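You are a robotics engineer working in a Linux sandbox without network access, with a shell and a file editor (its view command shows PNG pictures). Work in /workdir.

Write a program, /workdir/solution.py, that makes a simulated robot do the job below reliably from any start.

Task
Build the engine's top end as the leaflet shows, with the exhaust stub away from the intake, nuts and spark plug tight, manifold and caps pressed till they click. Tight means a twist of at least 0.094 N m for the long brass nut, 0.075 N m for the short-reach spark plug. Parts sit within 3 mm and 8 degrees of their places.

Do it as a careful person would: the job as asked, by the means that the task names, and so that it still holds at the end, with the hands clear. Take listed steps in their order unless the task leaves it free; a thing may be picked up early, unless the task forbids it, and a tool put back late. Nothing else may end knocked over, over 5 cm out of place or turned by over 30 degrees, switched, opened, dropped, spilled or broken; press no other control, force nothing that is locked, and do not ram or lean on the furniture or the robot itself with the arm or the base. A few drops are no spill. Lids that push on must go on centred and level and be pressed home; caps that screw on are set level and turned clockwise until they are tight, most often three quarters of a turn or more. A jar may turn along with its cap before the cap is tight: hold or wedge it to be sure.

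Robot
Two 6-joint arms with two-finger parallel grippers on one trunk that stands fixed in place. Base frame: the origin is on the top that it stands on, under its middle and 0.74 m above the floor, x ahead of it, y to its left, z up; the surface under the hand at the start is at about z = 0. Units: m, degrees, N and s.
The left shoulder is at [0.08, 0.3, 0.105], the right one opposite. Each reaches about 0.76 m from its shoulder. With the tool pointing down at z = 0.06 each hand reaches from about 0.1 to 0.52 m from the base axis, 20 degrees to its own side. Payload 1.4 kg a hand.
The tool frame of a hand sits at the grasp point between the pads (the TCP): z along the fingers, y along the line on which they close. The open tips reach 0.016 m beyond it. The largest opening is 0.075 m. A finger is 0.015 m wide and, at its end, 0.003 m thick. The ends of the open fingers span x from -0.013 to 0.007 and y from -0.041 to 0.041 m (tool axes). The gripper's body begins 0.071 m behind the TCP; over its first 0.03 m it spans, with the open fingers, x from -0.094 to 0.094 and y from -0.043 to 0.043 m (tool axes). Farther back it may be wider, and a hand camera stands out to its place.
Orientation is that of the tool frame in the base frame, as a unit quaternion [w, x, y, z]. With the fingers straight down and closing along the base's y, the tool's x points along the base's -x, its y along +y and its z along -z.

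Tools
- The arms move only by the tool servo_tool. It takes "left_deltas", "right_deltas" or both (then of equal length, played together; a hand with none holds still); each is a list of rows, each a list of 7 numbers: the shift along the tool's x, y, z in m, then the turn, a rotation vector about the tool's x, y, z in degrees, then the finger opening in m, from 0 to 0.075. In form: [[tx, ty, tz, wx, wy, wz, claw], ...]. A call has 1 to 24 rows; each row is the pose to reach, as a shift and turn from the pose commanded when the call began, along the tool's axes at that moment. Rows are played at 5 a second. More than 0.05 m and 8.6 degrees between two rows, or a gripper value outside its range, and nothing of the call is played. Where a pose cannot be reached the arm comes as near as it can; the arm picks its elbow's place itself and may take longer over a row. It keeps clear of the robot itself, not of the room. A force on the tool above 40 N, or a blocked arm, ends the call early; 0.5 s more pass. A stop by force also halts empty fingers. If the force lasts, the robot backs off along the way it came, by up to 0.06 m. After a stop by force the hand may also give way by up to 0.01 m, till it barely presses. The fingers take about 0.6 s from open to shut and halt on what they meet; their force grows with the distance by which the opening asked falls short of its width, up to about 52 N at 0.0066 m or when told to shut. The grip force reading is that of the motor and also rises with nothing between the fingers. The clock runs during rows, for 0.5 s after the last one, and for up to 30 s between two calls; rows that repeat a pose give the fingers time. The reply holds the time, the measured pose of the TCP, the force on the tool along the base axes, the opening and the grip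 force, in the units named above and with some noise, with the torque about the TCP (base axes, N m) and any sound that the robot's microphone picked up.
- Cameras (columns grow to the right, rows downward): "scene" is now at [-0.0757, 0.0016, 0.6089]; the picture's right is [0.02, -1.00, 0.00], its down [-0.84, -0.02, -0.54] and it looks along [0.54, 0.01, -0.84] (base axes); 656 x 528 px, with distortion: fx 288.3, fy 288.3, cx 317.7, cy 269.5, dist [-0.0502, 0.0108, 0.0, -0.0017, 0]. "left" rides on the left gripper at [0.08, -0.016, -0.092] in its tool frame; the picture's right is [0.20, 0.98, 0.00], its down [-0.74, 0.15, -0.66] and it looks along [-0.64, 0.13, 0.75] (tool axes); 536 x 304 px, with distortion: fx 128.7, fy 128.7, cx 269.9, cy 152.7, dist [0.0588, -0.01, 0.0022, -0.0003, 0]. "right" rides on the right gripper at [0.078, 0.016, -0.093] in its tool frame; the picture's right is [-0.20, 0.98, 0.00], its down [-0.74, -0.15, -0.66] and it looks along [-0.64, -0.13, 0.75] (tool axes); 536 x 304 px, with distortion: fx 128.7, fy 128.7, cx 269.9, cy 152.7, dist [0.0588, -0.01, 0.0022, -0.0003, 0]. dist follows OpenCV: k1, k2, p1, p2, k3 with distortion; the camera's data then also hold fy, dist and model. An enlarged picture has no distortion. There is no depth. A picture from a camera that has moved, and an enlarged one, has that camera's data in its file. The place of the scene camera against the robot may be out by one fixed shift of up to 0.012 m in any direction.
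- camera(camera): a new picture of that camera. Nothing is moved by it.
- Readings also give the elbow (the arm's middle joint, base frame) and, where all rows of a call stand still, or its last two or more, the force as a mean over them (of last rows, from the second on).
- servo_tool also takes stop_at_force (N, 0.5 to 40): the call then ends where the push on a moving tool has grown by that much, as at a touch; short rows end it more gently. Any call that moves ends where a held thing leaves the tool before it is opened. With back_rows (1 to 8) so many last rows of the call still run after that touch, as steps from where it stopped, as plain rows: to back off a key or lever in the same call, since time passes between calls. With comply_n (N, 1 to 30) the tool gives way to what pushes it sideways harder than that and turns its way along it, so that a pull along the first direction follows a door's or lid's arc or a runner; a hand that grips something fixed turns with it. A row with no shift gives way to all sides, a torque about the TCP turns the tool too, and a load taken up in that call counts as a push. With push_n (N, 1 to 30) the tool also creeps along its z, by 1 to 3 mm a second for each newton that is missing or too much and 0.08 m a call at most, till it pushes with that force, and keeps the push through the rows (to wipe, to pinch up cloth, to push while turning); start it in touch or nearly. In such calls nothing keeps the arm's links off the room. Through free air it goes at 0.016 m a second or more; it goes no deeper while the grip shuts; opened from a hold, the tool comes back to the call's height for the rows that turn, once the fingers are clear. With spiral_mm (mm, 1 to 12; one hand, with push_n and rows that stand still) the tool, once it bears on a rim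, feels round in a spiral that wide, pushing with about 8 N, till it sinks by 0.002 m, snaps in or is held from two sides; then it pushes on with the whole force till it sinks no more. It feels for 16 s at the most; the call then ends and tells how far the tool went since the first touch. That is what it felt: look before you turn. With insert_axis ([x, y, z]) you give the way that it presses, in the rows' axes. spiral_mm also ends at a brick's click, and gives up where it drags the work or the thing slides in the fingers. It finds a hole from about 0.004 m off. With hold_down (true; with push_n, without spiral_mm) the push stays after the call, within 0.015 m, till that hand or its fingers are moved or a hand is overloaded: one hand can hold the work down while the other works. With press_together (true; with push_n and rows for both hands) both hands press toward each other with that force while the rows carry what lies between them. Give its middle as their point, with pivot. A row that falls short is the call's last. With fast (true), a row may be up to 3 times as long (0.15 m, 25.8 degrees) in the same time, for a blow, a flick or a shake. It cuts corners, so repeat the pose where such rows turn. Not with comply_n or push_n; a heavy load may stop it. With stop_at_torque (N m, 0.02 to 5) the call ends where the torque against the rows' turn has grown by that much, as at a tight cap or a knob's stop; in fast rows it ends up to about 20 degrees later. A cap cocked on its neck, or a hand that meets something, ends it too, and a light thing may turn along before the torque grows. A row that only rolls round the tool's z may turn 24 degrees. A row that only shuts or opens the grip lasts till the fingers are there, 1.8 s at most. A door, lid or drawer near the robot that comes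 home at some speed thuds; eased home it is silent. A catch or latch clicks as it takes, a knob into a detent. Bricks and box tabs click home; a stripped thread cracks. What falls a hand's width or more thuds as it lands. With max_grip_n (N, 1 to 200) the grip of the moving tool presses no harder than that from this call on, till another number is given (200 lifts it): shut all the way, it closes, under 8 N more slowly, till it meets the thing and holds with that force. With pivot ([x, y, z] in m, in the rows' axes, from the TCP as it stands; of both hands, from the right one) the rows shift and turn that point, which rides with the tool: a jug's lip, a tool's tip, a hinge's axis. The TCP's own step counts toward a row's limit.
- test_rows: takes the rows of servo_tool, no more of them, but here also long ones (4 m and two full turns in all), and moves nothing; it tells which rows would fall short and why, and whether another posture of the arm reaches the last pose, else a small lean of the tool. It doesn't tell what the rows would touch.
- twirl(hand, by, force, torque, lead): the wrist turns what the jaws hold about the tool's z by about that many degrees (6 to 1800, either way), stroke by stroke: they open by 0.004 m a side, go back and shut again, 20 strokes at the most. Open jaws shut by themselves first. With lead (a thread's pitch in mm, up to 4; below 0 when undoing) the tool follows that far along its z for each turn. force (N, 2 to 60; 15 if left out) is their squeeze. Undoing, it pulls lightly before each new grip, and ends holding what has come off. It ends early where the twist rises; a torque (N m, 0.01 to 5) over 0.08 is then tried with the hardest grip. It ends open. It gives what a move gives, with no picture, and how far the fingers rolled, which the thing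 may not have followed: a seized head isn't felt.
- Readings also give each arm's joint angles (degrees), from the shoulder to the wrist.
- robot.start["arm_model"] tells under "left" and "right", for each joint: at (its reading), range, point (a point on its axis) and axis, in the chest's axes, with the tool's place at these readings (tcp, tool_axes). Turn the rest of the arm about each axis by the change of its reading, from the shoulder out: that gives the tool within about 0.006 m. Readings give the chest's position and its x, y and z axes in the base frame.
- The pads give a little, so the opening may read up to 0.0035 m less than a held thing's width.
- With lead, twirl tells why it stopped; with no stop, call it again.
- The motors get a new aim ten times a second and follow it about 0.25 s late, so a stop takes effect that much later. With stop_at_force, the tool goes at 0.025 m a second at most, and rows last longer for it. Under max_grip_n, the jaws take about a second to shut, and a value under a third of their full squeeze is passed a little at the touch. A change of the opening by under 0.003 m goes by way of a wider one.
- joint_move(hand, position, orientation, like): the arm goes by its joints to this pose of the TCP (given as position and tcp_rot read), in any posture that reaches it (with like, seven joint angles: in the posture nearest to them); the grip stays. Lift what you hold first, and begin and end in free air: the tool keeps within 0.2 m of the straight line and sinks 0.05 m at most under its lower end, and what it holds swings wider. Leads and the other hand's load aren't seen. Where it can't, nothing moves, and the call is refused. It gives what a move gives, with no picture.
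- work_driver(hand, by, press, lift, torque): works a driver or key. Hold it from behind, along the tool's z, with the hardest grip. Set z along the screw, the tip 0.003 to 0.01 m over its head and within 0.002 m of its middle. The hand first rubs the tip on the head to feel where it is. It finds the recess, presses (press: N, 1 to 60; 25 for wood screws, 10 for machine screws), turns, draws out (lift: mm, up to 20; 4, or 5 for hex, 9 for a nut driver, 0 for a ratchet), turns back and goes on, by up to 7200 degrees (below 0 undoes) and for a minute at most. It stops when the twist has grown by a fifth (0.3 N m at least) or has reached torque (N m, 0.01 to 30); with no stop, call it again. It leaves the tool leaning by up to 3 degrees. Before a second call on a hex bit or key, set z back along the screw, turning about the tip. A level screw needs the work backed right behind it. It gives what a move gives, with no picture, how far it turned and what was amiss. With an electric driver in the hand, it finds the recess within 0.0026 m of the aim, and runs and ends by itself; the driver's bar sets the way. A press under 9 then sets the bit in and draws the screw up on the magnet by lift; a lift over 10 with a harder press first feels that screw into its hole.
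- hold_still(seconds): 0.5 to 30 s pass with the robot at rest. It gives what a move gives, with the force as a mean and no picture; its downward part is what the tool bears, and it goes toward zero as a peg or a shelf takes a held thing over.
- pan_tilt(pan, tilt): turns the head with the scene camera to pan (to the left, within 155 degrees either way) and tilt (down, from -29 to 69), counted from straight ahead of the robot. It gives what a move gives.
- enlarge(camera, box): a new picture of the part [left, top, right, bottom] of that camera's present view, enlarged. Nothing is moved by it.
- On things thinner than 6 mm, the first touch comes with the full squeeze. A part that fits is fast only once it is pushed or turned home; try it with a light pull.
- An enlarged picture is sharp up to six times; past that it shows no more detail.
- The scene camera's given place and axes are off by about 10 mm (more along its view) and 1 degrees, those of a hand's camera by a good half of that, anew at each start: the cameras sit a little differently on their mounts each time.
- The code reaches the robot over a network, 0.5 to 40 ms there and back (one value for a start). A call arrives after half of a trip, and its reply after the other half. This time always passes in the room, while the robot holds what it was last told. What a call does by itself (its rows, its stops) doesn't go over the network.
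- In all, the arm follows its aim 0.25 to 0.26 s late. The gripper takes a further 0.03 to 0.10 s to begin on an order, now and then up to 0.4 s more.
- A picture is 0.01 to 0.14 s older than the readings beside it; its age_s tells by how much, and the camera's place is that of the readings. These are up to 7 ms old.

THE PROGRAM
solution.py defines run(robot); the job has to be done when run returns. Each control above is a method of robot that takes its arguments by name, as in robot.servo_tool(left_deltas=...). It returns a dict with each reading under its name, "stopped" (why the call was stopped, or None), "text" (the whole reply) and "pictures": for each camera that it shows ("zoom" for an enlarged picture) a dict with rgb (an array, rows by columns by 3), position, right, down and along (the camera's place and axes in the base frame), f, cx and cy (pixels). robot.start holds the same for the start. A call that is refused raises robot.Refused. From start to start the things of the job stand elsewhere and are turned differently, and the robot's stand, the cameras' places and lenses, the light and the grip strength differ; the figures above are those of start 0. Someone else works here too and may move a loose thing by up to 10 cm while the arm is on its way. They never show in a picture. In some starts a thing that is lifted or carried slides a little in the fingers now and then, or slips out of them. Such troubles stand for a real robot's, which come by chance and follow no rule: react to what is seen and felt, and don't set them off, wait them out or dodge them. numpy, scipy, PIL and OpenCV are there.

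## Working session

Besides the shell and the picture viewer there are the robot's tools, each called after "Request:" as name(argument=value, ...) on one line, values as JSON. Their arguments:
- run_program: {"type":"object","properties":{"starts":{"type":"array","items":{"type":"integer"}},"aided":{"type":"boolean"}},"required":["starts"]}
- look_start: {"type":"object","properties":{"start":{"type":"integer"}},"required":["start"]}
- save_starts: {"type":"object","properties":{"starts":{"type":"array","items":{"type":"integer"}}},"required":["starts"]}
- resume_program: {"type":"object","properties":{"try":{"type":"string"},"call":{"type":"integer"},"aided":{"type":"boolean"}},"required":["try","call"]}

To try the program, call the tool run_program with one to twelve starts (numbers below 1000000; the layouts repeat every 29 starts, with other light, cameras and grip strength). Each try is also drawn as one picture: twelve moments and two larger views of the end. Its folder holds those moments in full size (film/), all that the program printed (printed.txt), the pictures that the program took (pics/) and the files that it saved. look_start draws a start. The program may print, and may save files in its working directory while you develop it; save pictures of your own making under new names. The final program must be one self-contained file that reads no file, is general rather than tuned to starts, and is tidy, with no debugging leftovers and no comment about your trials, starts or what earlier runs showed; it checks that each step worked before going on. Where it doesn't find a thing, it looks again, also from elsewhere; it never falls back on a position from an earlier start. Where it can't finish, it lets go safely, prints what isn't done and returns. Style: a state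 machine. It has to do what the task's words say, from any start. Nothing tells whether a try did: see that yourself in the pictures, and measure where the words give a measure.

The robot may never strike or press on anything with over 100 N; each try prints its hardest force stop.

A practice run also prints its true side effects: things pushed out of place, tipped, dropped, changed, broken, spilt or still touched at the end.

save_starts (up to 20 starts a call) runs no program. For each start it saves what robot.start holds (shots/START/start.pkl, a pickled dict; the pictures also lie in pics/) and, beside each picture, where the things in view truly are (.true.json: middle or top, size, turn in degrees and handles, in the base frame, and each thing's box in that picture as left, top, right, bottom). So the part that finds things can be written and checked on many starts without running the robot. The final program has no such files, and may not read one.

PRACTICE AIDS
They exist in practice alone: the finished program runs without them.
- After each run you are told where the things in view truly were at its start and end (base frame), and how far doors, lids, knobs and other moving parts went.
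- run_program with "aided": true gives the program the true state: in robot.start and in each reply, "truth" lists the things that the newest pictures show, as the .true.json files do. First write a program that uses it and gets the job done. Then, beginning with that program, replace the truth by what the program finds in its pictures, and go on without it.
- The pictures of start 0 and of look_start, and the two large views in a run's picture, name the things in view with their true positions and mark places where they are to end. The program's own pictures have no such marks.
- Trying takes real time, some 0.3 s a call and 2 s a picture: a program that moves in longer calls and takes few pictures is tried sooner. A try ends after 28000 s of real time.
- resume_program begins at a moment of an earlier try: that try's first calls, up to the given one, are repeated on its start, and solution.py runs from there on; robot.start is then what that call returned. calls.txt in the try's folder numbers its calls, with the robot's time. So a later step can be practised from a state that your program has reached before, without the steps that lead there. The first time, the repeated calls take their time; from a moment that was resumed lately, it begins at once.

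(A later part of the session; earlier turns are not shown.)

```bash
cd /workdir && cat src/f_* src/g_*
```

```text
# ---------------------------------------------------------------- finding things in pictures

FAINT, CLEAR = 0.38, 0.56


def match(views, kind, T, spread, others, reach=5):
    """Fits a part to pictures. Gives how well it shows there, and its pose."""
    place, start, score = about(T, kind.middle), None, 0.0
    for width in (reach, 3):
        edges, share = [], 0.0
        for view in views:
            points, along = outline(kind.shape, T, view.eye, most=260)
            spots, screens = apply(T, points), others + [body for body in view.near if body[0] is not kind.shape]
            seen = view.shows(view.project(spots)) & ~hidden(spots, view.eye, screens, 2.5)
            if seen.sum() >= max(12, 0.3 * len(seen)):
                edges.append((view, points[seen], along[seen], lambda x, back=inv(view.T): back @ place(x)))
                share = max(share, seen.mean())
        if not edges:
            return 0.0, T
        fit = Fit(edges, spread, width, start)
        T, start, score = place(fit.x), fit.x, fit.score * min(1.0, 0.55 + 0.6 * share)
        if score < 0.25:
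            break
    return score, T


def facing_right(views, kind, T, others, bias):
    """T, or T turned by half a turn if the cylinder's stub shows better so, by more than the bias."""
    def evidence(P):
        total = 0.0
        for view in views:
            screens = others + [(kind.shape, P)] + [body for body in view.near if body[0] is not kind.shape]
            points, along = outline(STUB, P, view.eye, screens)
            if len(points) > 10:
                fit = Fit([(view, points, along, lambda x: inv(view.T) @ nudged(P, x))], [0.5] * 3 + [0.1] * 3, 3)
                total += (fit.score - 0.33) * fit.count
        return total

    if kind is CYLINDER:  #D
        note("stub", evidence(T), evidence(T @ turn(2, 180)), yaw_of(T))  #D
    return T @ turn(2, 180) if kind is CYLINDER and evidence(T @ turn(2, 180)) > evidence(T) + bias else T


def follow(view, kind, guesses, spread, others, stray, normal):
    """Finds a part that is near one of the guessed poses, up to stray away in the plane with that normal."""
    middle = apply(guesses[0], kind.middle)
    scale = view.f / apply(inv(view.T), middle)[2]
    small = view.halved(round(math.log2(kind.radius * scale / 32)))
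    reach, found = min(int(stray * scale * small.f / view.f) + 2, 70), []
    for T in guesses:
        points, along = outline(kind.shape, T, view.eye, most=200)
        score, moved = peak(small.slide(*small.trace(inv(view.T) @ T, points, along), reach))
        middle = apply(T, kind.middle)
        ray = small.rays(small.project(middle) + moved)
        found.append((score, shift(*view.eye - middle + ray * ((middle - view.eye) @ normal) / (ray @ normal)) @ T))
    starts = guesses[:1] + [T for _, T in sorted(found, key=lambda each: -each[0])[:3]]
    return max((match([view], kind, T, spread, others, 7) for T in starts), key=lambda each: each[0])


def tint(view, kind, T, others):
    """The part's colour against that of the wood."""
    points = apply(T, kind.middle + 0.85 * (kind.skin[::1 + len(kind.skin) // 150] - kind.middle))
    uv = view.project(points[~hidden(points, view.eye, others)])
    u, v = uv[view.shows(uv)].round().astype(int).T
    if not len(u):
        return np.zeros(3)
    return np.median(colour_of(view.rgb[v, u]), 0) - view.wood


def hunt(floors, view, kind, tilts, allowed):
    """Poses at which the picture has edges like those of a part at rest, with rough scores."""
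    cell, found = 0.12 * view.f, []
    spans = [(np.arange(n) + 0.5) * size / n for size in (view.width, view.height) for n in [math.ceil(size / cell)]]
    pixels = np.array(list(itertools.product(*spans)))
    ledges = floors[floors[:, 7] > 18][:, (0, 1, 7)] + (0, 0, kind.height / 3)
    spots = np.r_[view.on_level(pixels[view.rays(pixels)[:, 2] < -0.25], 6 + kind.height / 3),
                  ledges[view.shows(view.project(ledges))]]
    for x, y, z in spots[allowed(spots, 0.1 * np.linalg.norm(spots - view.eye, axis=1))]:
        across = 2 * kind.radius * view.f / apply(inv(view.T), (x, y, z))[2]
        small = view.halved(round(math.log2(across / 42)))
        reach = min(int(0.06 * small.f) + 2, 70)
        for tilt in tilts if across > 13 else ():
            period = kind.period if tilt % 180 == 0 else 180 if kind.reversible and tilt == 90 else 360
            for yaw in range(0, period or 1, 12 if kind.radius > 30 else 45 if kind is WASHER else 20):
                T = kind.resting(x, y, z - kind.height / 3, yaw, tilt)
                edges = small.trace(inv(view.T) @ T, *kind.sketch(apply(inv(T), view.eye)))
                found.append((*peak(small.slide(*edges, reach)), small, T))
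    poses = []
    for score, moved, small, T in sorted(found, key=lambda each: -each[0])[:40]:
        middle = apply(T, kind.middle)
        T = shift(*small.on_level(small.project(middle) + moved, middle[2]) - middle) @ T
        rests = [P for P in supported(floors, kind, T, view.eye) if allowed(apply(P, kind.middle)[None], 0)[0]]
        poses += [(score * likeness(view, kind, P, []), view, P) for P in rests]
    return poses


def looseness(kind, T):
    """How far the pose of a part at rest may differ from a guess at it."""
    rocking = 5 if kind.height < 2 else 0.3 if abs(T[2, 2]) > 0.99 else 3
    return 4, 4, 0.3 + 0.4 * rocking, rocking, rocking, 12


def likeness(view, kind, T, others):
    """1 where the picture has the part's colour, less the more it differs."""
    colour = tint(view, kind, T, others)
    excess = np.maximum(np.maximum(kind.tints[0] - colour, colour - kind.tints[1]), 0)
    return max(0.4, 1 - float(excess @ (1, 2.5, 2.5)))


def sightings(world, views, kind, tilts, allowed, tries):
    """Parts of a kind that the pictures may show, where allowed(spots, margin) holds."""
    floors, others, tried, parts = world.floors(), world.bodies(), [], []
    rough = sorted((each for view in views for each in hunt(floors, view, kind, tilts, allowed)), key=lambda e: -e[0])
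    for _, view, T in rough:
        spot = apply(T, kind.middle)
        known = any(norm(spot - part.middle) < 8 for part in world.parts)
        if len(tried) < tries and not known and sum(norm(spot - other) < kind.radius for other in tried) < 4:
            tried.append(spot)
            score, T = match([view], kind, T, looseness(kind, T), others, 8 if kind.radius > 20 else 4)
            parts.append(Part(kind, T, score * likeness(view, kind, T, others + view.near), view.eye))
    return parts


def discover(world, views, kind, allowed):
    """Adds to the world the parts of a kind that it lacks or is unsure of, as far as the pictures show them."""
    seen, kept = [part for part in world.loose(kind) if part.score < CLEAR], []
    world.parts = [part for part in world.parts if part not in seen]
    wanted = sum(step.kind is kind for step in STEPS) - sum(part.kind is kind for part in world.parts)
    taken = world.parts + [part for part in world.mirages if part.kind is kind]
    enough = min(0.5, FAINT + 0.04 * (len(taken) - len(world.parts)))
    for tilts in (kind.rests[:1], kind.rests[1:]):
        if sum(part.score > CLEAR for part in kept) < wanted:
            seen, kept = seen + sightings(world, views, kind, tilts, allowed, 12 + 12 * wanted), []
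            for part in sorted(seen, key=lambda each: -each.score):
                if part.score > enough and len(kept) < wanted and not any(map(part.overlaps, kept + taken)):
                    kept.append(part)
    for part in kept:
        part.T = facing_right(views, kind, part.T, world.bodies(), 0)
        note("found", kind.name, part.score, part.middle, yaw_of(part.T), tilt_of(part.T))  #D
    world.parts += kept


def anchor(world, view, camera, shape=BENCH, reach=8):
    """Teaches the calibration what the fixed edges in a picture say about the pose that camera() gives."""
    T = view.T = camera()
    others = view.near + world.bodies()[1:]
    inside = view.shows(view.project(shape.edges[:, 0]), -10)
    points, along = outline(Shape(shape.faces, shape.edges[inside]), np.eye(4), view.eye, others, 1000)
    if len(points) < 70:
        return 0.0
    J = world.calibration.slopes(camera)
    spread = world.calibration.spread(J)
    fit = Fit([(view, points, along, lambda x: inv(nudged(T, x)))], spread, reach)
    surprise = math.sqrt(fit.x @ np.linalg.solve(spread, fit.x))
    note("anchor", fit.score, fit.count, fit.x, "surprise", surprise)  #D
    if fit.score < FAINT or surprise > 8:
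        return 0.0
    world.calibration.learn(J, fit)
    view.T = camera()
    mark(view, points)  #D
    return fit.score


def locate(world, view, camera, shape=BENCH):
    """As anchor, for a picture in which the shape may be far from where it is expected."""
    T = view.T = camera()
    points, along = outline(shape, np.eye(4), view.eye, view.near, 1200)
    inside = view.shows(view.project(points))
    if inside.sum() < 70:
        return 0.0
    points, along, small, guesses = points[inside], along[inside], view.halved(), []
    ahead = unit(points.mean(0) - view.eye)
    for roll, depth in itertools.product((-6, -3, 0, 3, 6), (-20, 0, 20)):
        guess = nudged(T, np.r_[ahead * depth, ahead * roll])
        score, moved = peak(small.slide(*small.trace(inv(guess), points, along), 40))
        guesses.append((score, guess @ shift(*(-moved * apply(inv(guess), points.mean(0))[2] / small.f))))
    spread = world.calibration.spread(world.calibration.slopes(camera))
    fits = [Fit([(view, points, along, lambda x: inv(nudged(T, x)))], spread, 12, gap(T, guess))
            for _, guess in sorted(guesses, key=lambda each: -each[0])[:5]]
    best = max(fits, key=lambda fit: fit.score)
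    note("locate", [fit.score for fit in fits], best.x)  #D
    if best.score < FAINT:
        return 0.0
    world.calibration.assume(camera, nudged(T, best.x))
    return anchor(world, view, camera, shape)


# ---------------------------------------------------------------- the robot

PARKED = np.array([0.0, -45, 25, 35, 0, 0])
READY = np.array([0.0, -5, 0, 70, 0, 0])


class Setback(Exception):
    """A move or a check didn't come out as meant."""


class Rig:
    """The robot with its latest readings, its two arms and its scene camera."""

    def __init__(self, robot, world):
        self.robot, self.world, self.readings = robot, world, robot.start
        self.lenses = {name: View(picture) for name, picture in robot.start["pictures"].items()}
        self.heard = []
        self.arms = [Arm(self, hand) for hand in SIDE]

    def call(self, name, **arguments):
        try:
            reply = getattr(self.robot, name)(**arguments)
        except self.robot.Refused as refusal:
            raise Setback(f"{name} was refused: {refusal}") from refusal
        called(name, arguments, reply)  #D
        if "time" in reply:
            self.readings = reply
        self.heard += re.findall("[a-z]+", str(reply.get("heard", "")))
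        return reply

    def enlarge(self, camera, pixel, f):
        """A picture with about that focal length round a pixel of the camera's whole view."""
        lens = self.lenses[camera]
        size = np.array([lens.width, lens.height], float)
        half = size / 2 / min(max(f / lens.f, 1.0), 6.0)
        middle = np.clip(pixel, half, size - half)
        box = np.r_[middle - half, middle + half].tolist()
        view = View(self.call("enlarge", camera=camera, box=box)["pictures"]["zoom"])
        view.number = DEV.n  #D
        return view

    def park(self):
        for arm in self.arms:
            arm.park()

    def onlookers(self, arm, point, reach):
        """Pictures of what is within reach of a point of the engine from the scene camera and from the idle hand."""
        views = [self.scene(self.scene_pixel(point), 2200)]
        anchor(self.world, views[0], self.head_pose)
        arm.other.watch()
        views.append(arm.other.look(point, 38000 / reach))
        return views

    def stands(self):
        base = self.world.base
        return [(POLE, base)] + [(PEDESTAL, base @ shift(*foot(hand)[:2])) for hand in SIDE]

    def head_pose(self):
        return self.world.base @ self.world.calibration.head(self.lenses["scene"].read)

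    def scene(self, pixel, f):
        view = self.enlarge("scene", pixel, f)
        view.T = self.head_pose()
        view.near = self.stands() + [body for arm in self.arms for body in arm.bodies()]
        return view

    def scene_pixel(self, point):
        return self.lenses["scene"].pixels(apply(inv(self.head_pose()), point))


class Arm:
    """One arm: its readings, the pose that it was last told, its camera and the part in its fingers."""

    def __init__(self, rig, hand):
        self.rig, self.hand, self.world = rig, hand, rig.world
        self.q = self.aim = self.sent = joints(hand, self._read())
        self.adrift = self.watching = False
        self.claw, self.trim = self.opening, np.zeros(3)
        self.given_mount = self.mount = inv(self._read()) @ rig.lenses[hand].read
        self.held = self.grip = None

    def _read(self):
        w, *v = self.rig.readings[self.hand + "_tcp_rot"]
        R = rot(unit(np.array(v, float)) * 2 * math.degrees(math.atan2(norm(v), w)))
        return pose(R, 1000 * np.array(self.rig.readings[self.hand + "_position"]))

    def _arrive(self, T, aims):
        q = joints(self.hand, T)
        self.world.calibration.moved(self.hand, aims + np.linspace(self.q - aims[0], q - aims[-1], len(aims)))
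        self.q = q

    @property
    def other(self):
        return next(arm for arm in self.rig.arms if arm is not self)

    @property
    def opening(self):
        return 1000 * self.rig.readings[self.hand + "_grip_width"]

    @property
    def load(self):
        return self.held.kind.mass if self.held else 0.0

    @property
    def carried(self):
        return apply(self.grip, self.held.kind.skin) if self.held else None

    def frames(self, q):
        return self.world.calibration.frames(self.hand, q, self.load)

    def reading(self, T):
        return self.world.calibration.reading(self.hand, T, self.load)

    @property
    def tool(self):
        return self.frames(self.q)[-1]

    def camera_pose(self):
        return self.tool @ self.mount

    def bodies(self):
        frames = self.frames(self.q)
        return [(LIMB, frames[1]), (LIMB, frames[2] @ turn(1, 76)), (WRIST, frames[-1]),
                (LENS, frames[-1] @ self.mount), (fingers(self.opening), frames[-1]),
                *([(self.held.kind.shape, frames[-1] @ self.grip)] if self.held else [])]

    def look(self, point, f):
        pixel = self.rig.lenses[self.hand].pixels(apply(inv(self.camera_pose()), point))
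        view = self.rig.enlarge(self.hand, pixel, f)
        self._arrive(view.read @ inv(self.given_mount), [self.aim] * 2)
        view.T, view.wood = self.camera_pose(), self.rig.lenses[self.hand].wood
        own = [body for body in self.bodies() if body[0] not in (WRIST, LENS)]
        view.near = self.rig.stands() + self.other.bodies() + own
        return view

    # -- moving

    def deflection(self, q, weight):
        """How far a weight (kg) in the hand bends the soft joints."""
        frames = chain(self.hand, q)
        return np.degrees((burden(frames, weight) - burden(frames, 0)) / STIFFNESS)

    def play(self, path, claws=None, **options):
        """Sends joint readings as rows, and raises a setback where the robot stops short."""
        claws, self.watching = [self.claw] * len(path) if claws is None else claws, False
        for first in range(0, len(path), 24):
            start, aims, rows = inv(chain(self.hand, self.sent)[-1]), [self.aim, *path[first:first + 24]], []
            for self.aim, self.claw in zip(aims[1:], claws[first:]):
                self.sent = np.clip(self.aim - self.deflection(self.aim, self.load), *np.add(LIMITS, [[-1.5], [1.5]]))
                D = start @ chain(self.hand, self.sent)[-1]
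                rows.append(np.r_[D[:3, 3] / 1000, rotvec(D), min(max(self.claw / 1000, 0), 0.075)].tolist())
            try:
                reply = self.rig.call("servo_tool", **{self.hand + "_deltas": rows}, **options)
                self._arrive(self._read(), aims)
                if reply["stopped"] or "out of reach" in reply["text"] and f"row {len(rows)}" in reply["text"]:
                    raise Setback(reply["stopped"] or "a pose is out of reach")
            except Setback:
                self.steady()
                raise

    def steady(self):
        """Tells the robot to stay where it is, so that what it aims at is known again after a stop."""
        self.aim = self.sent = self.q
        T = chain(self.hand, self.q)[-1]
        half = math.radians(norm(rotvec(T))) / 2
        try:
            self.rig.call("joint_move", hand=self.hand, position=(T[:3, 3] / 1000).tolist(),
                          orientation=[math.cos(half), *(math.sin(half) * unit(rotvec(T))).tolist()])
            self._arrive(self._read(), [self.aim] * 2)
            self.adrift = False
        except Setback as setback:
            note("not steadied", setback)  #D
            self.adrift = True

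    def rows(self, corners, step, swing=8.0):
        """Readings that lead from the present aim through the corners in steps that one row can take."""
        path = []
        for a, b in zip([self.aim, *corners], corners):
            poses = [chain(self.hand, a + share * (b - a))[-1] for share in np.linspace(0, 1, 7)]
            moves = np.array([gap(A, B) for A, B in zip(poses, poses[1:])])
            size = max(np.linalg.norm(moves[:, :3], axis=1).max() / step, np.linalg.norm(moves[:, 3:], axis=1).max() / swing)
            count = int(6 * size) + 1
            path += [a + (b - a) * (k + 1) / count for k in range(count)]
        return path

    def travel(self, goal, claw=None):
        """Goes to joint readings by a way that is clear of everything."""
        if self.adrift:
            self.steady()
        path = self.rows(route(self, goal), 45.0)
        last = path[-2] if len(path) > 1 else self.aim
        self.claw, self.trim = self.claw if claw is None else claw, np.zeros(3)
        self.play(path[:-1] + [0.4 * last + 0.6 * goal, 0.1 * last + 0.9 * goal, goal])
        if norm(gap(self.tool, self.frames(goal)[-1])[:3]) > 15:
            self.steady()
            raise Setback("the arm didn't get where it was sent")

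    def told(self, T):
        """The readings to ask for so that the tool comes to a pose."""
        q = self.reading(shift(*self.trim) @ T)
        if leeway(q) < -1.5:
            raise Setback("a pose is out of reach")
        return q

    def bearing(self, T, force):
        """The readings to ask for so that the tool, held up at a pose, presses down with that force (N)."""
        q = self.told(T)
        return q + self.deflection(q, force / 9.81)

    def move(self, T, step=20.0, **options):
        """Goes straight to a pose, slowing toward the end. Gives what is left of the way."""
        start = shift(*-self.trim) @ self.frames(self.aim)[-1]
        way = gap(start, T)
        count = int(max(norm(way[:3]) / step, norm(way[3:]) / 5) + 1.4)
        shares = 1 - np.linspace(1, 0, count + 1)[1:] ** 1.5
        self.play([self.told(nudged(start, share * way)) for share in shares], **options)
        return gap(self.tool, T)[:3]

    def settle(self, T, sideways=0.6, upright=1.0, tries=5, step=20.0):
        """Goes to a pose in free air and makes up for the joints' friction."""
        for _ in range(tries):
            left = self.move(T, step)
            if norm(left[:2]) < sideways and abs(left[2]) < upright:
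                break
            self.trim = np.clip(self.trim + 0.7 * left, -8, 8)
        note("settled", _ + 1, left, "trim", self.trim)  #D
        return left

    def jaws(self, opening, **options):
        self.play([self.aim] * 2, [opening] * 2, **options)

    def park(self):
        if np.abs(self.aim - PARKED).max() > 3:
            self.travel(PARKED)

    def make_way(self, point):
        """Folds the arm away, unless it is watching the engine from well beside that point."""
        if not self.watching or SIDE[self.hand] * (self.tool[1, 3] - point[1]) < 190:
            self.park()

    def watch(self):
        """Holds the camera beside the engine."""
        if not self.watching:
            side = SIDE[self.hand]
            self.travel(self.told(shift(40, 240 * side - 20, 170) @ turn(2, -50 * side) @ turn(1, -45) @ DOWN), 20)
            anchor(self.world, self.look((0, -15, 90), 330), self.camera_pose)
            self.watching = True
```

```bash
cd /workdir && cat src/h_* src/i_*
```

```text
# ---------------------------------------------------------------- planning ways and grasps

HOVER = 16.0


def balls(arm, frames):
    """Middles and radii of balls that cover the camera, the wrist and the forearm."""
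    lens = apply(arm.mount, (0, 0, -12))
    on_tool = [lens, 0.65 * lens + (0, 0, -42), 0.3 * lens + (0, 0, -84), (-44, 0, -115), (-44, 0, -166)]
    elbow, wrist = frames[2, :3, 3], frames[3, :3, 3]
    forearm = wrist + np.linspace(0, 1, 5)[:, None] * (elbow - wrist)
    return (np.r_[apply(frames[-1], on_tool), apply(frames[3], [(70, 0, 50)]), forearm],
            np.array([18, 10, 10, 42, 42, 38, 42, 40, 40, 40, 45]))


def room(arm, q, solids, opening, carried=None):
    """How far the arm at these readings stays from the solids and from itself, less a margin that grows with
    the distance from the fingertips."""
    frames = arm.frames(q)
    skin = hand_skin(opening) if carried is None else np.r_[hand_skin(opening), carried]
    middles, radii = balls(arm, frames)
    points = apply(frames[-1], skin)
    apart = np.r_[distances(solids, points, 25.0), distances(solids, middles, 70.0)]
    for limb, low, high, radius in ((frames[1], 0, 264, 45), (frames[0], -105, 0, 60)):
        x, y, z = apply(inv(limb), np.r_[points, middles[:4]]).T
        apart[:len(x)] = np.minimum(apart[:len(x)], np.sqrt(x * x + y * y + (z - np.clip(z, low, high)) ** 2) - radius)
    return float((apart - np.r_[0.04 * np.maximum(TIP - skin[:, 2], 0), radii + 4]).min())


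def raised(arm, q, height):
    """Readings with the tool that much higher, leaning outward no more than the wrist needs."""
    T = shift(z=height) @ chain(arm.hand, q)[-1]
    for lean in range(0, 80, 3):
        higher = joints(arm.hand, nudged(T, np.r_[0, 0, 0, -lean * turn(2, q[0])[:3, 1]]))
        if leeway(higher) >= min(leeway(q), 1.0) - 0.01:
            return higher
    return None


def route(arm, goal):
    """The corners of a way from the arm's aim to the goal: up, across and down."""
    solids, opening, carried = arm.world.solids(), arm.opening, arm.carried
    ladders = []
    for q in (arm.aim, goal):
        rungs = [q] + [raised(arm, q, height) for height in (25, 55, 90, 130, 170, 210, 250)]
        ladders.append([rung for rung in rungs if rung is not None])

    others, sizes = balls(arm.other, arm.other.frames(arm.other.q))
    others, sizes = np.r_[others, apply(arm.other.tool, [(-10, 0, -25)])], np.r_[sizes, 45]

    def spare(q):
        middles, radii = balls(arm, arm.frames(q))
        apart = np.linalg.norm(middles[:, None] - others, axis=2) - radii[:, None] - sizes
        return min(apart.min() - 15, room(arm, q, solids, opening, carried))

    def clear(a, b, enough):
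        count = int(np.abs((b - a) * (8, 8, 6, 5, 3, 2.5)).sum() / 22) + 2
        return all(spare(a + (b - a) * k / (count - 1)) >= enough for k in sorted(range(count), key=lambda k: k % 4))

    pairs = sorted(itertools.product(*(range(len(ladder)) for ladder in ladders)), key=sum)
    for enough, tucked in itertools.product((14.0, 5.0, -3.0), (False, True)):
        for up, down in pairs:
            a, b = ladders[0][up], ladders[1][down]
            across = [a, np.r_[a[0], -15, 0, 60, 0, a[5]], np.r_[b[0], -15, 0, 60, 0, b[5]], b] if tucked else [a, b]
            if all(clear(p, q, enough) for p, q in zip(across, across[1:])):
                return ladders[0][1:up + 1] + across[1:-1] + ladders[1][down::-1]
    raise Setback("no clear way")


def strain(q):
    """The cost of a posture: infinite out of reach, high near the ends of the joints."""
    if leeway(q) < 1:
        return math.inf
    return (max(0.0, 6 - leeway(q)) / 4) ** 2 + (q[5] / 200) ** 2 + (q[4] / 100) ** 2 + (q[1] / 110) ** 2


def crowding(clearance):
    return math.inf if clearance < 0 else (max(0.0, 6 - clearance) / 3.5) ** 3


def grasp_pose(hold, azimuth, lean):
    """The tool's pose in the part's frame. The camera's side of the hand rises with the lean."""
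    cosine, sine = math.cos(math.radians(lean)), math.sin(math.radians(lean))
    inward = hold.depth - 6 * (abs(cosine) + abs(sine))
    height = hold.top - inward if cosine > -0.01 else hold.bottom + inward
    return turn(2, azimuth) @ shift(hold.aside * np.sign(lean), 0, height) @ turn(1, lean) @ DOWN @ shift(z=6 - TIP)


def floor_lift(floors, tool, width, opening):
    """How far the tool has to rise for the closing hand to pass over the floors."""
    toes = [(TOE + (0, each / 2, 0)) * (1, side, 1) for each in (width, (width + opening) / 2) for side in (1, -1)]
    skin = np.concatenate([hand_skin(opening), *toes])
    points = apply(tool, skin)
    floor = ((beside(floors, points) < 1.2) * floors[:, 7:]).max(0)
    return float((floor + 0.05 * (TIP - skin[:, 2]) - points[:, 2]).max())


class Grasp:
    """One way to take a part that has the pose T, or to set it down so."""

    def __init__(self, arm, kind, T, hold, azimuth, lean):
        self.arm, self.kind, self.T, self.hold, self.azimuth, self.lean = arm, kind, T, hold, azimuth, lean
        self.key = arm.hand, hold, azimuth % kind.period if kind.period else 0, lean
        self.tool = T @ grasp_pose(hold, azimuth, lean)
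        cornered = kind.period == 60 and azimuth % 60 != 0
        self.width = hold.width * (1.15 if cornered else 1)
        self.opening, self.grounded, self.whole_cost = self.width + 14, False, None
        slant = 180 - tilt_of(self.tool)
        self.cost = math.inf
        if slant < 62 and abs(self.tool[2, 1]) < 0.48:
            self.cost = (slant / 35) ** 2 + (4 * self.tool[2, 1]) ** 2 + kind.holds.index(hold) + 3 * cornered
            across = -SIDE[arm.hand] * (self.tool[1, 3] - arm.world.base[1, 3])
            self.cost += strain(arm.reading(self.tool)) + (max(0.0, across - 80) / 40) ** 2
        if self.cost < math.inf and leeway(arm.reading(self.over(HOVER))) < 0.5:
            self.cost = math.inf

    def over(self, margin):
        """The tool's pose, raised till the fingertips are that far above the part."""
        top = apply(self.T, self.kind.corners)[:, 2].max()
        return shift(z=top + margin - apply(self.tool, TOE)[:, 2].min()) @ self.tool

    def fitted(self, solids):
        """Chooses the opening and the height that suit the surroundings, and gives the whole cost."""
        if self.whole_cost is not None:
            return self.whole_cost
        below = (solids[:, 7] < self.kind.underside(self.T) + 1.5) | (solids[:, 7] < 18) & (solids[:, 4:6].max(1) > 30)
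        highest = apply(self.T, [(0, 0, self.hold.bottom), (0, 0, self.hold.top)])[:, 2].max()
        plain, self.whole_cost = self.tool, math.inf
        for spare, shallow, price in ((14, 0, 0.0), (9, 0, 0.6), (5.5, 0, 2.0), (7, 4, 2.5)):
            if self.cost + price >= self.whole_cost:
                break
            opening = self.width + spare
            lift = floor_lift(solids[below], plain, self.width, opening)
            tool = shift(z=max(shallow, lift)) @ plain
            tips = [apply(tool, TOE + (0, side * self.width / 2, 0))[:, 2].min() for side in (-1, 1)]
            overlap, q = highest - max(tips), self.arm.reading(tool)
            if overlap < min(2.0, self.kind.height - 1) or leeway(q) < 1:
                continue
            lens = apply(tool @ self.arm.mount, (0, 0, -12))
            clearance = min(room(self.arm, q, solids[~below], opening), distances(solids[below], lens[None])[0] - 21)
            cost = self.cost + price + 0.4 * max(0.0, 5 - overlap) + crowding(clearance)
            if cost < self.whole_cost:
                self.whole_cost, self.tool, self.opening, self.grounded = cost, tool, opening, lift > shallow - 1.5
        return self.whole_cost


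def grasps(arms, kind, T):
    """The reachable ways to take a part, not yet checked for room."""
    flipped = about(T, kind.middle)(np.r_[0, 0, 0, 180 * T[:3, 1]])
    poses = [each for each in (T, flipped) if each[2, 2] > -0.5] if kind.reversible else [T]
    found = []
    for P, hold, lean in itertools.product(poses, kind.holds, range(-180, 180, 5)):
        if hold is kind.holds[-1] or abs(lean) <= 70:
            for azimuth in range(0, 360, kind.facets or 15):
                if (P @ turn(2, azimuth) @ turn(1, lean))[2, 2] > 0.45:
                    found += [Grasp(arm, kind, P, hold, azimuth, lean) for arm in arms]
    return [grasp for grasp in found if grasp.cost < math.inf]


class Placing:
    """The best way for an arm to bring a part, which has the pose grip in the tool's frame, to its seat: how the
    part is turned, how high it is let go, and how far it can be turned back and forth there."""

    ABOVE = 9.0

    def __init__(self, arm, step, grip, width, solids):
        def free(seat, height):
            q = arm.reading(shift(z=height) @ seat @ inv(grip))
            return room(arm, q, solids, width + 7) + 1.5 if leeway(q) >= 1 else -1.0

        def swing(seat, way):
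            return next((a for a in range(0, 80, 8) if min(free(seat @ turn(2, way * (a + 8)), height)
                                                           for height in (0, step.entry + 4)) < 1), 80)

        self.cost, self.seat, self.release, self.swing = math.inf, step.seat, 0.0, (0, 0)
        least, best, most = step.slide
        options = []
        for yaw in range(0, 360, 15 if step.kind.period < 180 else step.kind.period):
            seat = step.seat @ turn(2, yaw)
            over = arm.reading(shift(z=step.entry + self.ABOVE) @ seat @ inv(grip))
            options.append((strain(over) + ((180 - tilt_of(grip)) / 35) ** 2, yaw, seat))
        for cost, _, seat in sorted(options, key=lambda each: each[:2]):
            for release in range(least, most + 1, 4):
                total = cost + (3 + 0.06 * release if release > best else 0)
                if total >= self.cost:
                    break
                total, swings = total + crowding(free(seat, release)), (0, 0)
                if step.finish == "screw" and total < self.cost:
                    swings = swing(seat, 1), swing(seat, -1)
                    total += 400 / sum(swings) - 2.5 if sum(swings) >= 48 else math.inf
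                if total < self.cost:
                    self.cost, self.seat, self.release, self.swing = total, seat, release, swings
            if step.finish == "screw" and self.cost < math.inf:
                break


Plan = collections.namedtuple("Plan", "cost grasp stage", defaults=[math.inf, None, None])
Plan.__doc__ = """How to take a part and, if it can't go to its seat at once, how to set it down on the way."""


class Planner:
    """Finds how to get a part to its seat. Grasps like those that have failed cost more."""

    def __init__(self, world, arms, step, part, failed):
        self.world, self.arms, self.step, self.kind, self.failed = world, arms, step, part.kind, failed
        self.solids = world.solids(but=part)
        self._placings = {}

    def placing_cost(self, grasp):
        hand, hold, azimuth, lean = grasp.key
        key = hand, hold, azimuth if self.kind.facets == 180 else 0, lean
        if self.kind is REED:
            key = grasp.key
        if key not in self._placings:
            grip = inv(grasp_pose(*key[1:]))
            self._placings[key] = Placing(grasp.arm, self.step, grip, grasp.width, self.solids).cost
        return self._placings[key]

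    def options(self, T):
        found = grasps(self.arms, self.kind, T)
        for grasp, (arm, tool) in itertools.product(found, self.failed):
            if arm is grasp.arm:
                grasp.cost += 2.5 * max(0.0, 1 - norm(gap(tool, grasp.tool)) / 45)
        return sorted(found, key=lambda grasp: grasp.cost)

    def direct(self, options, best=Plan()):
        """The cheapest of the grasps with which the part can be fitted."""
        for grasp in sorted(options, key=lambda each: each.cost + (each.lean / 35) ** 2):
            if grasp.cost + (grasp.lean / 35) ** 2 < best.cost and abs(grasp.lean) <= 65:
                placing = self.placing_cost(grasp)
                if grasp.cost + placing < best.cost and grasp.fitted(self.solids) + placing < best.cost:
                    best = Plan(grasp.whole_cost + placing, grasp)
        return best

    def stages(self):
        """For each arm, the free spot on the table that suits it best."""
        spots = np.array([(x, y, 0.0) for x in range(-210, 160, 15) for y in range(-450, 451, 15)])
        free = np.minimum(beside(self.solids[self.solids[:, 7] > 0], spots).min(0) - self.kind.radius, 45)
        reaches = [np.linalg.norm((spots - apply(self.world.base, foot(arm.hand)))[:, :2], axis=1) for arm in self.arms]
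        return [spots[np.argmax(free - 0.2 * abs(reach - 320) - 0.03 * abs(spots[:, 1]))] for reach in reaches]

    def rest(self, grasp):
        """How to set the part down much as it lay when it was taken with that grasp."""
        (x, y, _), lift = self.stages()[0], -self.kind.underside(grasp.T)
        middle = apply(grasp.T, self.kind.middle)
        poses = [shift(x, y, lift) @ turn(2, yaw) @ shift(*-middle[:2]) @ grasp.T for yaw in range(0, 360, 20)]
        options = [Grasp(grasp.arm, self.kind, T, grasp.hold, grasp.azimuth, grasp.lean) for T in poses]
        return min(options + [grasp], key=lambda each: each.fitted(self.solids) + 50 * (each is grasp))

    def plan(self, T):
        options = self.options(T)
        best, firsts = self.direct(options), collections.defaultdict(list)
        if best.cost < 14:
            return best
        for grasp in options:
            firsts[grasp.key].append(grasp)
        now = 90 - abs(90 - tilt_of(T)) if self.kind.reversible else tilt_of(T)
        for tilt in (tilt for tilt in self.kind.rests if tilt == 0 or 30 < abs(tilt) < now + 20):
            for (arm, spot), yaw in itertools.product(zip(self.arms, self.stages()),
                                                      range(0, 360 if tilt else self.kind.period or 1, 30)):
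                seconds = grasps([arm], self.kind, self.kind.resting(*spot, yaw, tilt))
                onward = 4 + self.direct(seconds, Plan(25 + abs(tilt) / 5 if abs(tilt) < now - 20 else math.inf)).cost
                for second in seconds:
                    for first in firsts[second.key]:
                        if first.cost + second.cost + onward < best.cost:
                            cost = first.fitted(self.solids) + second.fitted(self.solids) + onward
                            best = Plan(cost, first, second) if cost < best.cost else best
        return best


# ---------------------------------------------------------------- getting one's bearings

def find_mount(arm):
    """Finds where the hand's camera really sits from how it sees the fingers."""
    seen = []
    for opening in (70, 40, 10):
        arm.jaws(opening)
        view = arm.look(apply(arm.tool, (-5, 0, -25)), 300)
        seen.append((view, *outline(fingers(arm.opening), np.eye(4), arm.mount[:3, 3])))
    guesses = []
    for depth in range(-20, 21, 4):
        T = arm.given_mount @ shift(z=depth)
        score, moved = peak(sum(view.slide(*view.trace(inv(T), *edges), 45) for view, *edges in seen))
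        guesses.append((score, T @ shift(*(-moved * (108 - depth) / view.f))))
    guess = max(guesses, key=lambda each: each[0])[1]
    fit = Fit([(*each, lambda x: inv(nudged(guess, x))) for each in seen], [8] * 3 + [0.3] * 3, 10)
    note("mount", arm.hand, fit.score, gap(arm.given_mount, nudged(guess, fit.x)))  #D
    if fit.score < FAINT:
        raise Setback("the fingers don't show in the hand's camera")
    arm.mount = nudged(guess, fit.x)


def find_bench(rig):
    """Places the bench roughly by the engine's blue plate, then finely by its edges and the robot's own feet."""
    world, whole = rig.world, rig.lenses["scene"]
    spots = np.array([(x, y, 8.0) for x in range(100, 600, 4) for y in range(-350, 350, 4)])
    spots = spots[whole.shows(whole.project(spots))]
    u, v = whole.project(spots).round().astype(int).T
    blueness = whole.tones[v, u] @ (-1, 0, 1)
    blue = spots[blueness > 0.28 * np.median(blueness) + 0.72 * np.percentile(blueness, 99.5)]
    blue = blue[np.linalg.norm(blue - np.median(blue, 0), axis=1) < 150]
    if len(blue) < 100:
        raise Setback("the engine's plate isn't in view")
    world.calibration = calibration = Calibration(np.percentile(blue[:, 0], 2) + 60, np.percentile(blue[:, 1], 98) - 68)
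    view = rig.scene(rig.scene_pixel((-100, -30, 0)), 430)
    if not locate(world, view, rig.head_pose):
        raise Setback("the engine isn't in view")
    base = world.base
    view.near = []
    locate(world, view, lambda: base @ calibration.head(whole.read), sum(FOOTING).moved(base))


def find_leaflet(rig):
    view = rig.scene(rig.scene_pixel((260, 0, 100)), 600)
    found = []
    for y, yaw in itertools.product((-80, 0, 80), range(-12, 13, 3)):
        T = shift(215, y) @ turn(2, yaw)
        edges, small = outline(LEAFLET, T, view.eye), view.halved()
        moved = peak(small.slide(*small.trace(inv(view.T) @ T, *edges), 25))[1]
        middle = apply(T, edges[0]).mean(0)
        T = shift(*small.on_level(small.project(middle) + moved, middle[2]) - middle) @ T
        fit = Fit([(view, *edges, lambda x: inv(view.T) @ nudged(T, x))], (30, 30, 1, 0.1, 1, 5), 14)
        found.append((fit.score, nudged(T, fit.x)))
    score, T = max(found, key=lambda each: each[0])
    note("leaflet", score, gap(np.eye(4), T))  #D
    mark(view, apply(T, edges[0]))  #D
    if score < FAINT:
        raise Setback("the leaflet isn't in view")
    rig.world.leaflet = shift(*T[:2, 3]) @ turn(2, yaw_of(T))


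def scene_tiles(rig):
    """Overlapping enlargements of all of the table that the arms reach."""
    lens, f = rig.lenses["scene"], 1050
    size = np.array([lens.width, lens.height]) * lens.f / f
    tiles = []
    far, near = (rig.scene_pixel(apply(rig.world.base, (x, 0, 0)))[1] for x in (700, -70))
    for v in np.linspace(far + size[1] / 2, near - size[1] / 2, 3):
        for u in np.linspace(-1, 1, 4) * (min(0.95 * lens.f, lens.width / 2) - size[0] / 2) + lens.centre[0]:
            tiles.append(rig.scene((u, v), f))
    return tiles


def facing(arm, point, back, height, lean, roll=0.0):
    """The tool's pose on the arm's side of a point, leaning toward it."""
    x, y, _ = point - apply(arm.world.base, foot(arm.hand))
    return (shift(*point) @ turn(2, math.degrees(math.atan2(y, x))) @ shift(-back, 0, height)
            @ turn(1, -lean) @ turn(2, roll) @ DOWN)


def find_arm(arm):
    """Learns an arm's errors by looking at the engine from two sides."""
    for learn, posture in ((locate, (60, 245, 28, 0)), (anchor, (130, 165, 20, 50 * SIDE[arm.hand]))):
        arm.travel(arm.told(facing(arm, np.zeros(3), *posture)), claw=60)
        if not learn(arm.world, arm.look((0, -15, 80), 250), arm.camera_pose):
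            raise Setback("the hand's camera doesn't show the engine")
    arm.park()


def open_ground(world):
    """A test for spots at which a loose part may be, with a margin."""
    solids = world.furniture()
    solids = solids[(solids[:, 7] > 30) & (np.hypot(*solids[:, :2].T) > 100)]
    return lambda spots, margin: beside(solids, spots).min(0) > -margin


def table_spots(world):
    """Spots all over the table, at the height of a small part."""
    spots = apply(world.base, list(itertools.product(range(-60, 660, 15), range(-525, 526, 15), [0])))
    solids = world.solids()
    spots[:, 2] = ((beside(solids, spots) < 4) * solids[:, 7:]).max(0) + 4
    return spots[spots[:, 2] < 23]


def in_sight(view, spots, bodies, farthest=math.inf):
    """Which of the spots show well in a picture."""
    local, back = apply(inv(view.T), spots), view.eye - spots
    seen = (view.shows(view.pixels(local), 0.06 * view.height) & (unit(local)[:, 2] > 0.65)
            & (np.linalg.norm(back, axis=1) < farthest) & (unit(back)[:, 2] > 0.5))
    if seen.any():
        seen[seen] = ~hidden(spots[seen], view.eye, bodies + view.near)
    return seen


def look_out(rig, spots):
    """Takes a hand's camera to where it sees most of the spots. Gives its pictures and the spots that are left."""
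    world, farthest = rig.world, 340
    solids, bodies, most, best = world.solids(), world.bodies(), 0, None
    for arm, swing, reach, roll in itertools.product(rig.arms, range(-125, 126, 25), (190, 320, 450), (0, -55, 55, -110, 110)):
        x, y, _ = apply(world.base, foot(arm.hand) + reach * turn(2, swing)[:3, 0])
        q = arm.reading(facing(arm, np.array([x, y, 0]), 0, 125, 8, roll))
        if leeway(q) > 2 and room(arm, q, solids, 60) > 16:
            lens = copy.copy(rig.lenses[arm.hand])
            lens.T, lens.near = arm.frames(q)[-1] @ arm.mount, [(fingers(60), arm.frames(q)[-1])]
            if in_sight(lens, spots, [], farthest).sum() > most:
                count = in_sight(lens, spots, bodies + rig.stands(), farthest).sum()
                most, best = max((most, best), (count, (arm, q)), key=lambda each: each[0])
    if not best:
        return [], spots[:0]
    arm, q = best
    arm.other.park()
    arm.travel(q, claw=60)
    lens = copy.copy(rig.lenses[arm.hand])
    lens.T, lens.near = arm.frames(q)[-1] @ arm.mount, [(fingers(60), arm.frames(q)[-1])]
    seen, views = in_sight(lens, spots, bodies + rig.stands(), farthest), []
    wanted = spots[seen]
    while len(wanted):
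        ways = unit(wanted - lens.eye)
        middle = (ways @ ways.T > 0.93).sum(1).argmax()
        views.append(arm.look(wanted[middle], 300))
        anchor(world, views[-1], arm.camera_pose)
        wanted = wanted[~in_sight(views[-1], wanted, []) & (ways @ ways[middle] < 0.99)]
    return views, spots[~seen]
```

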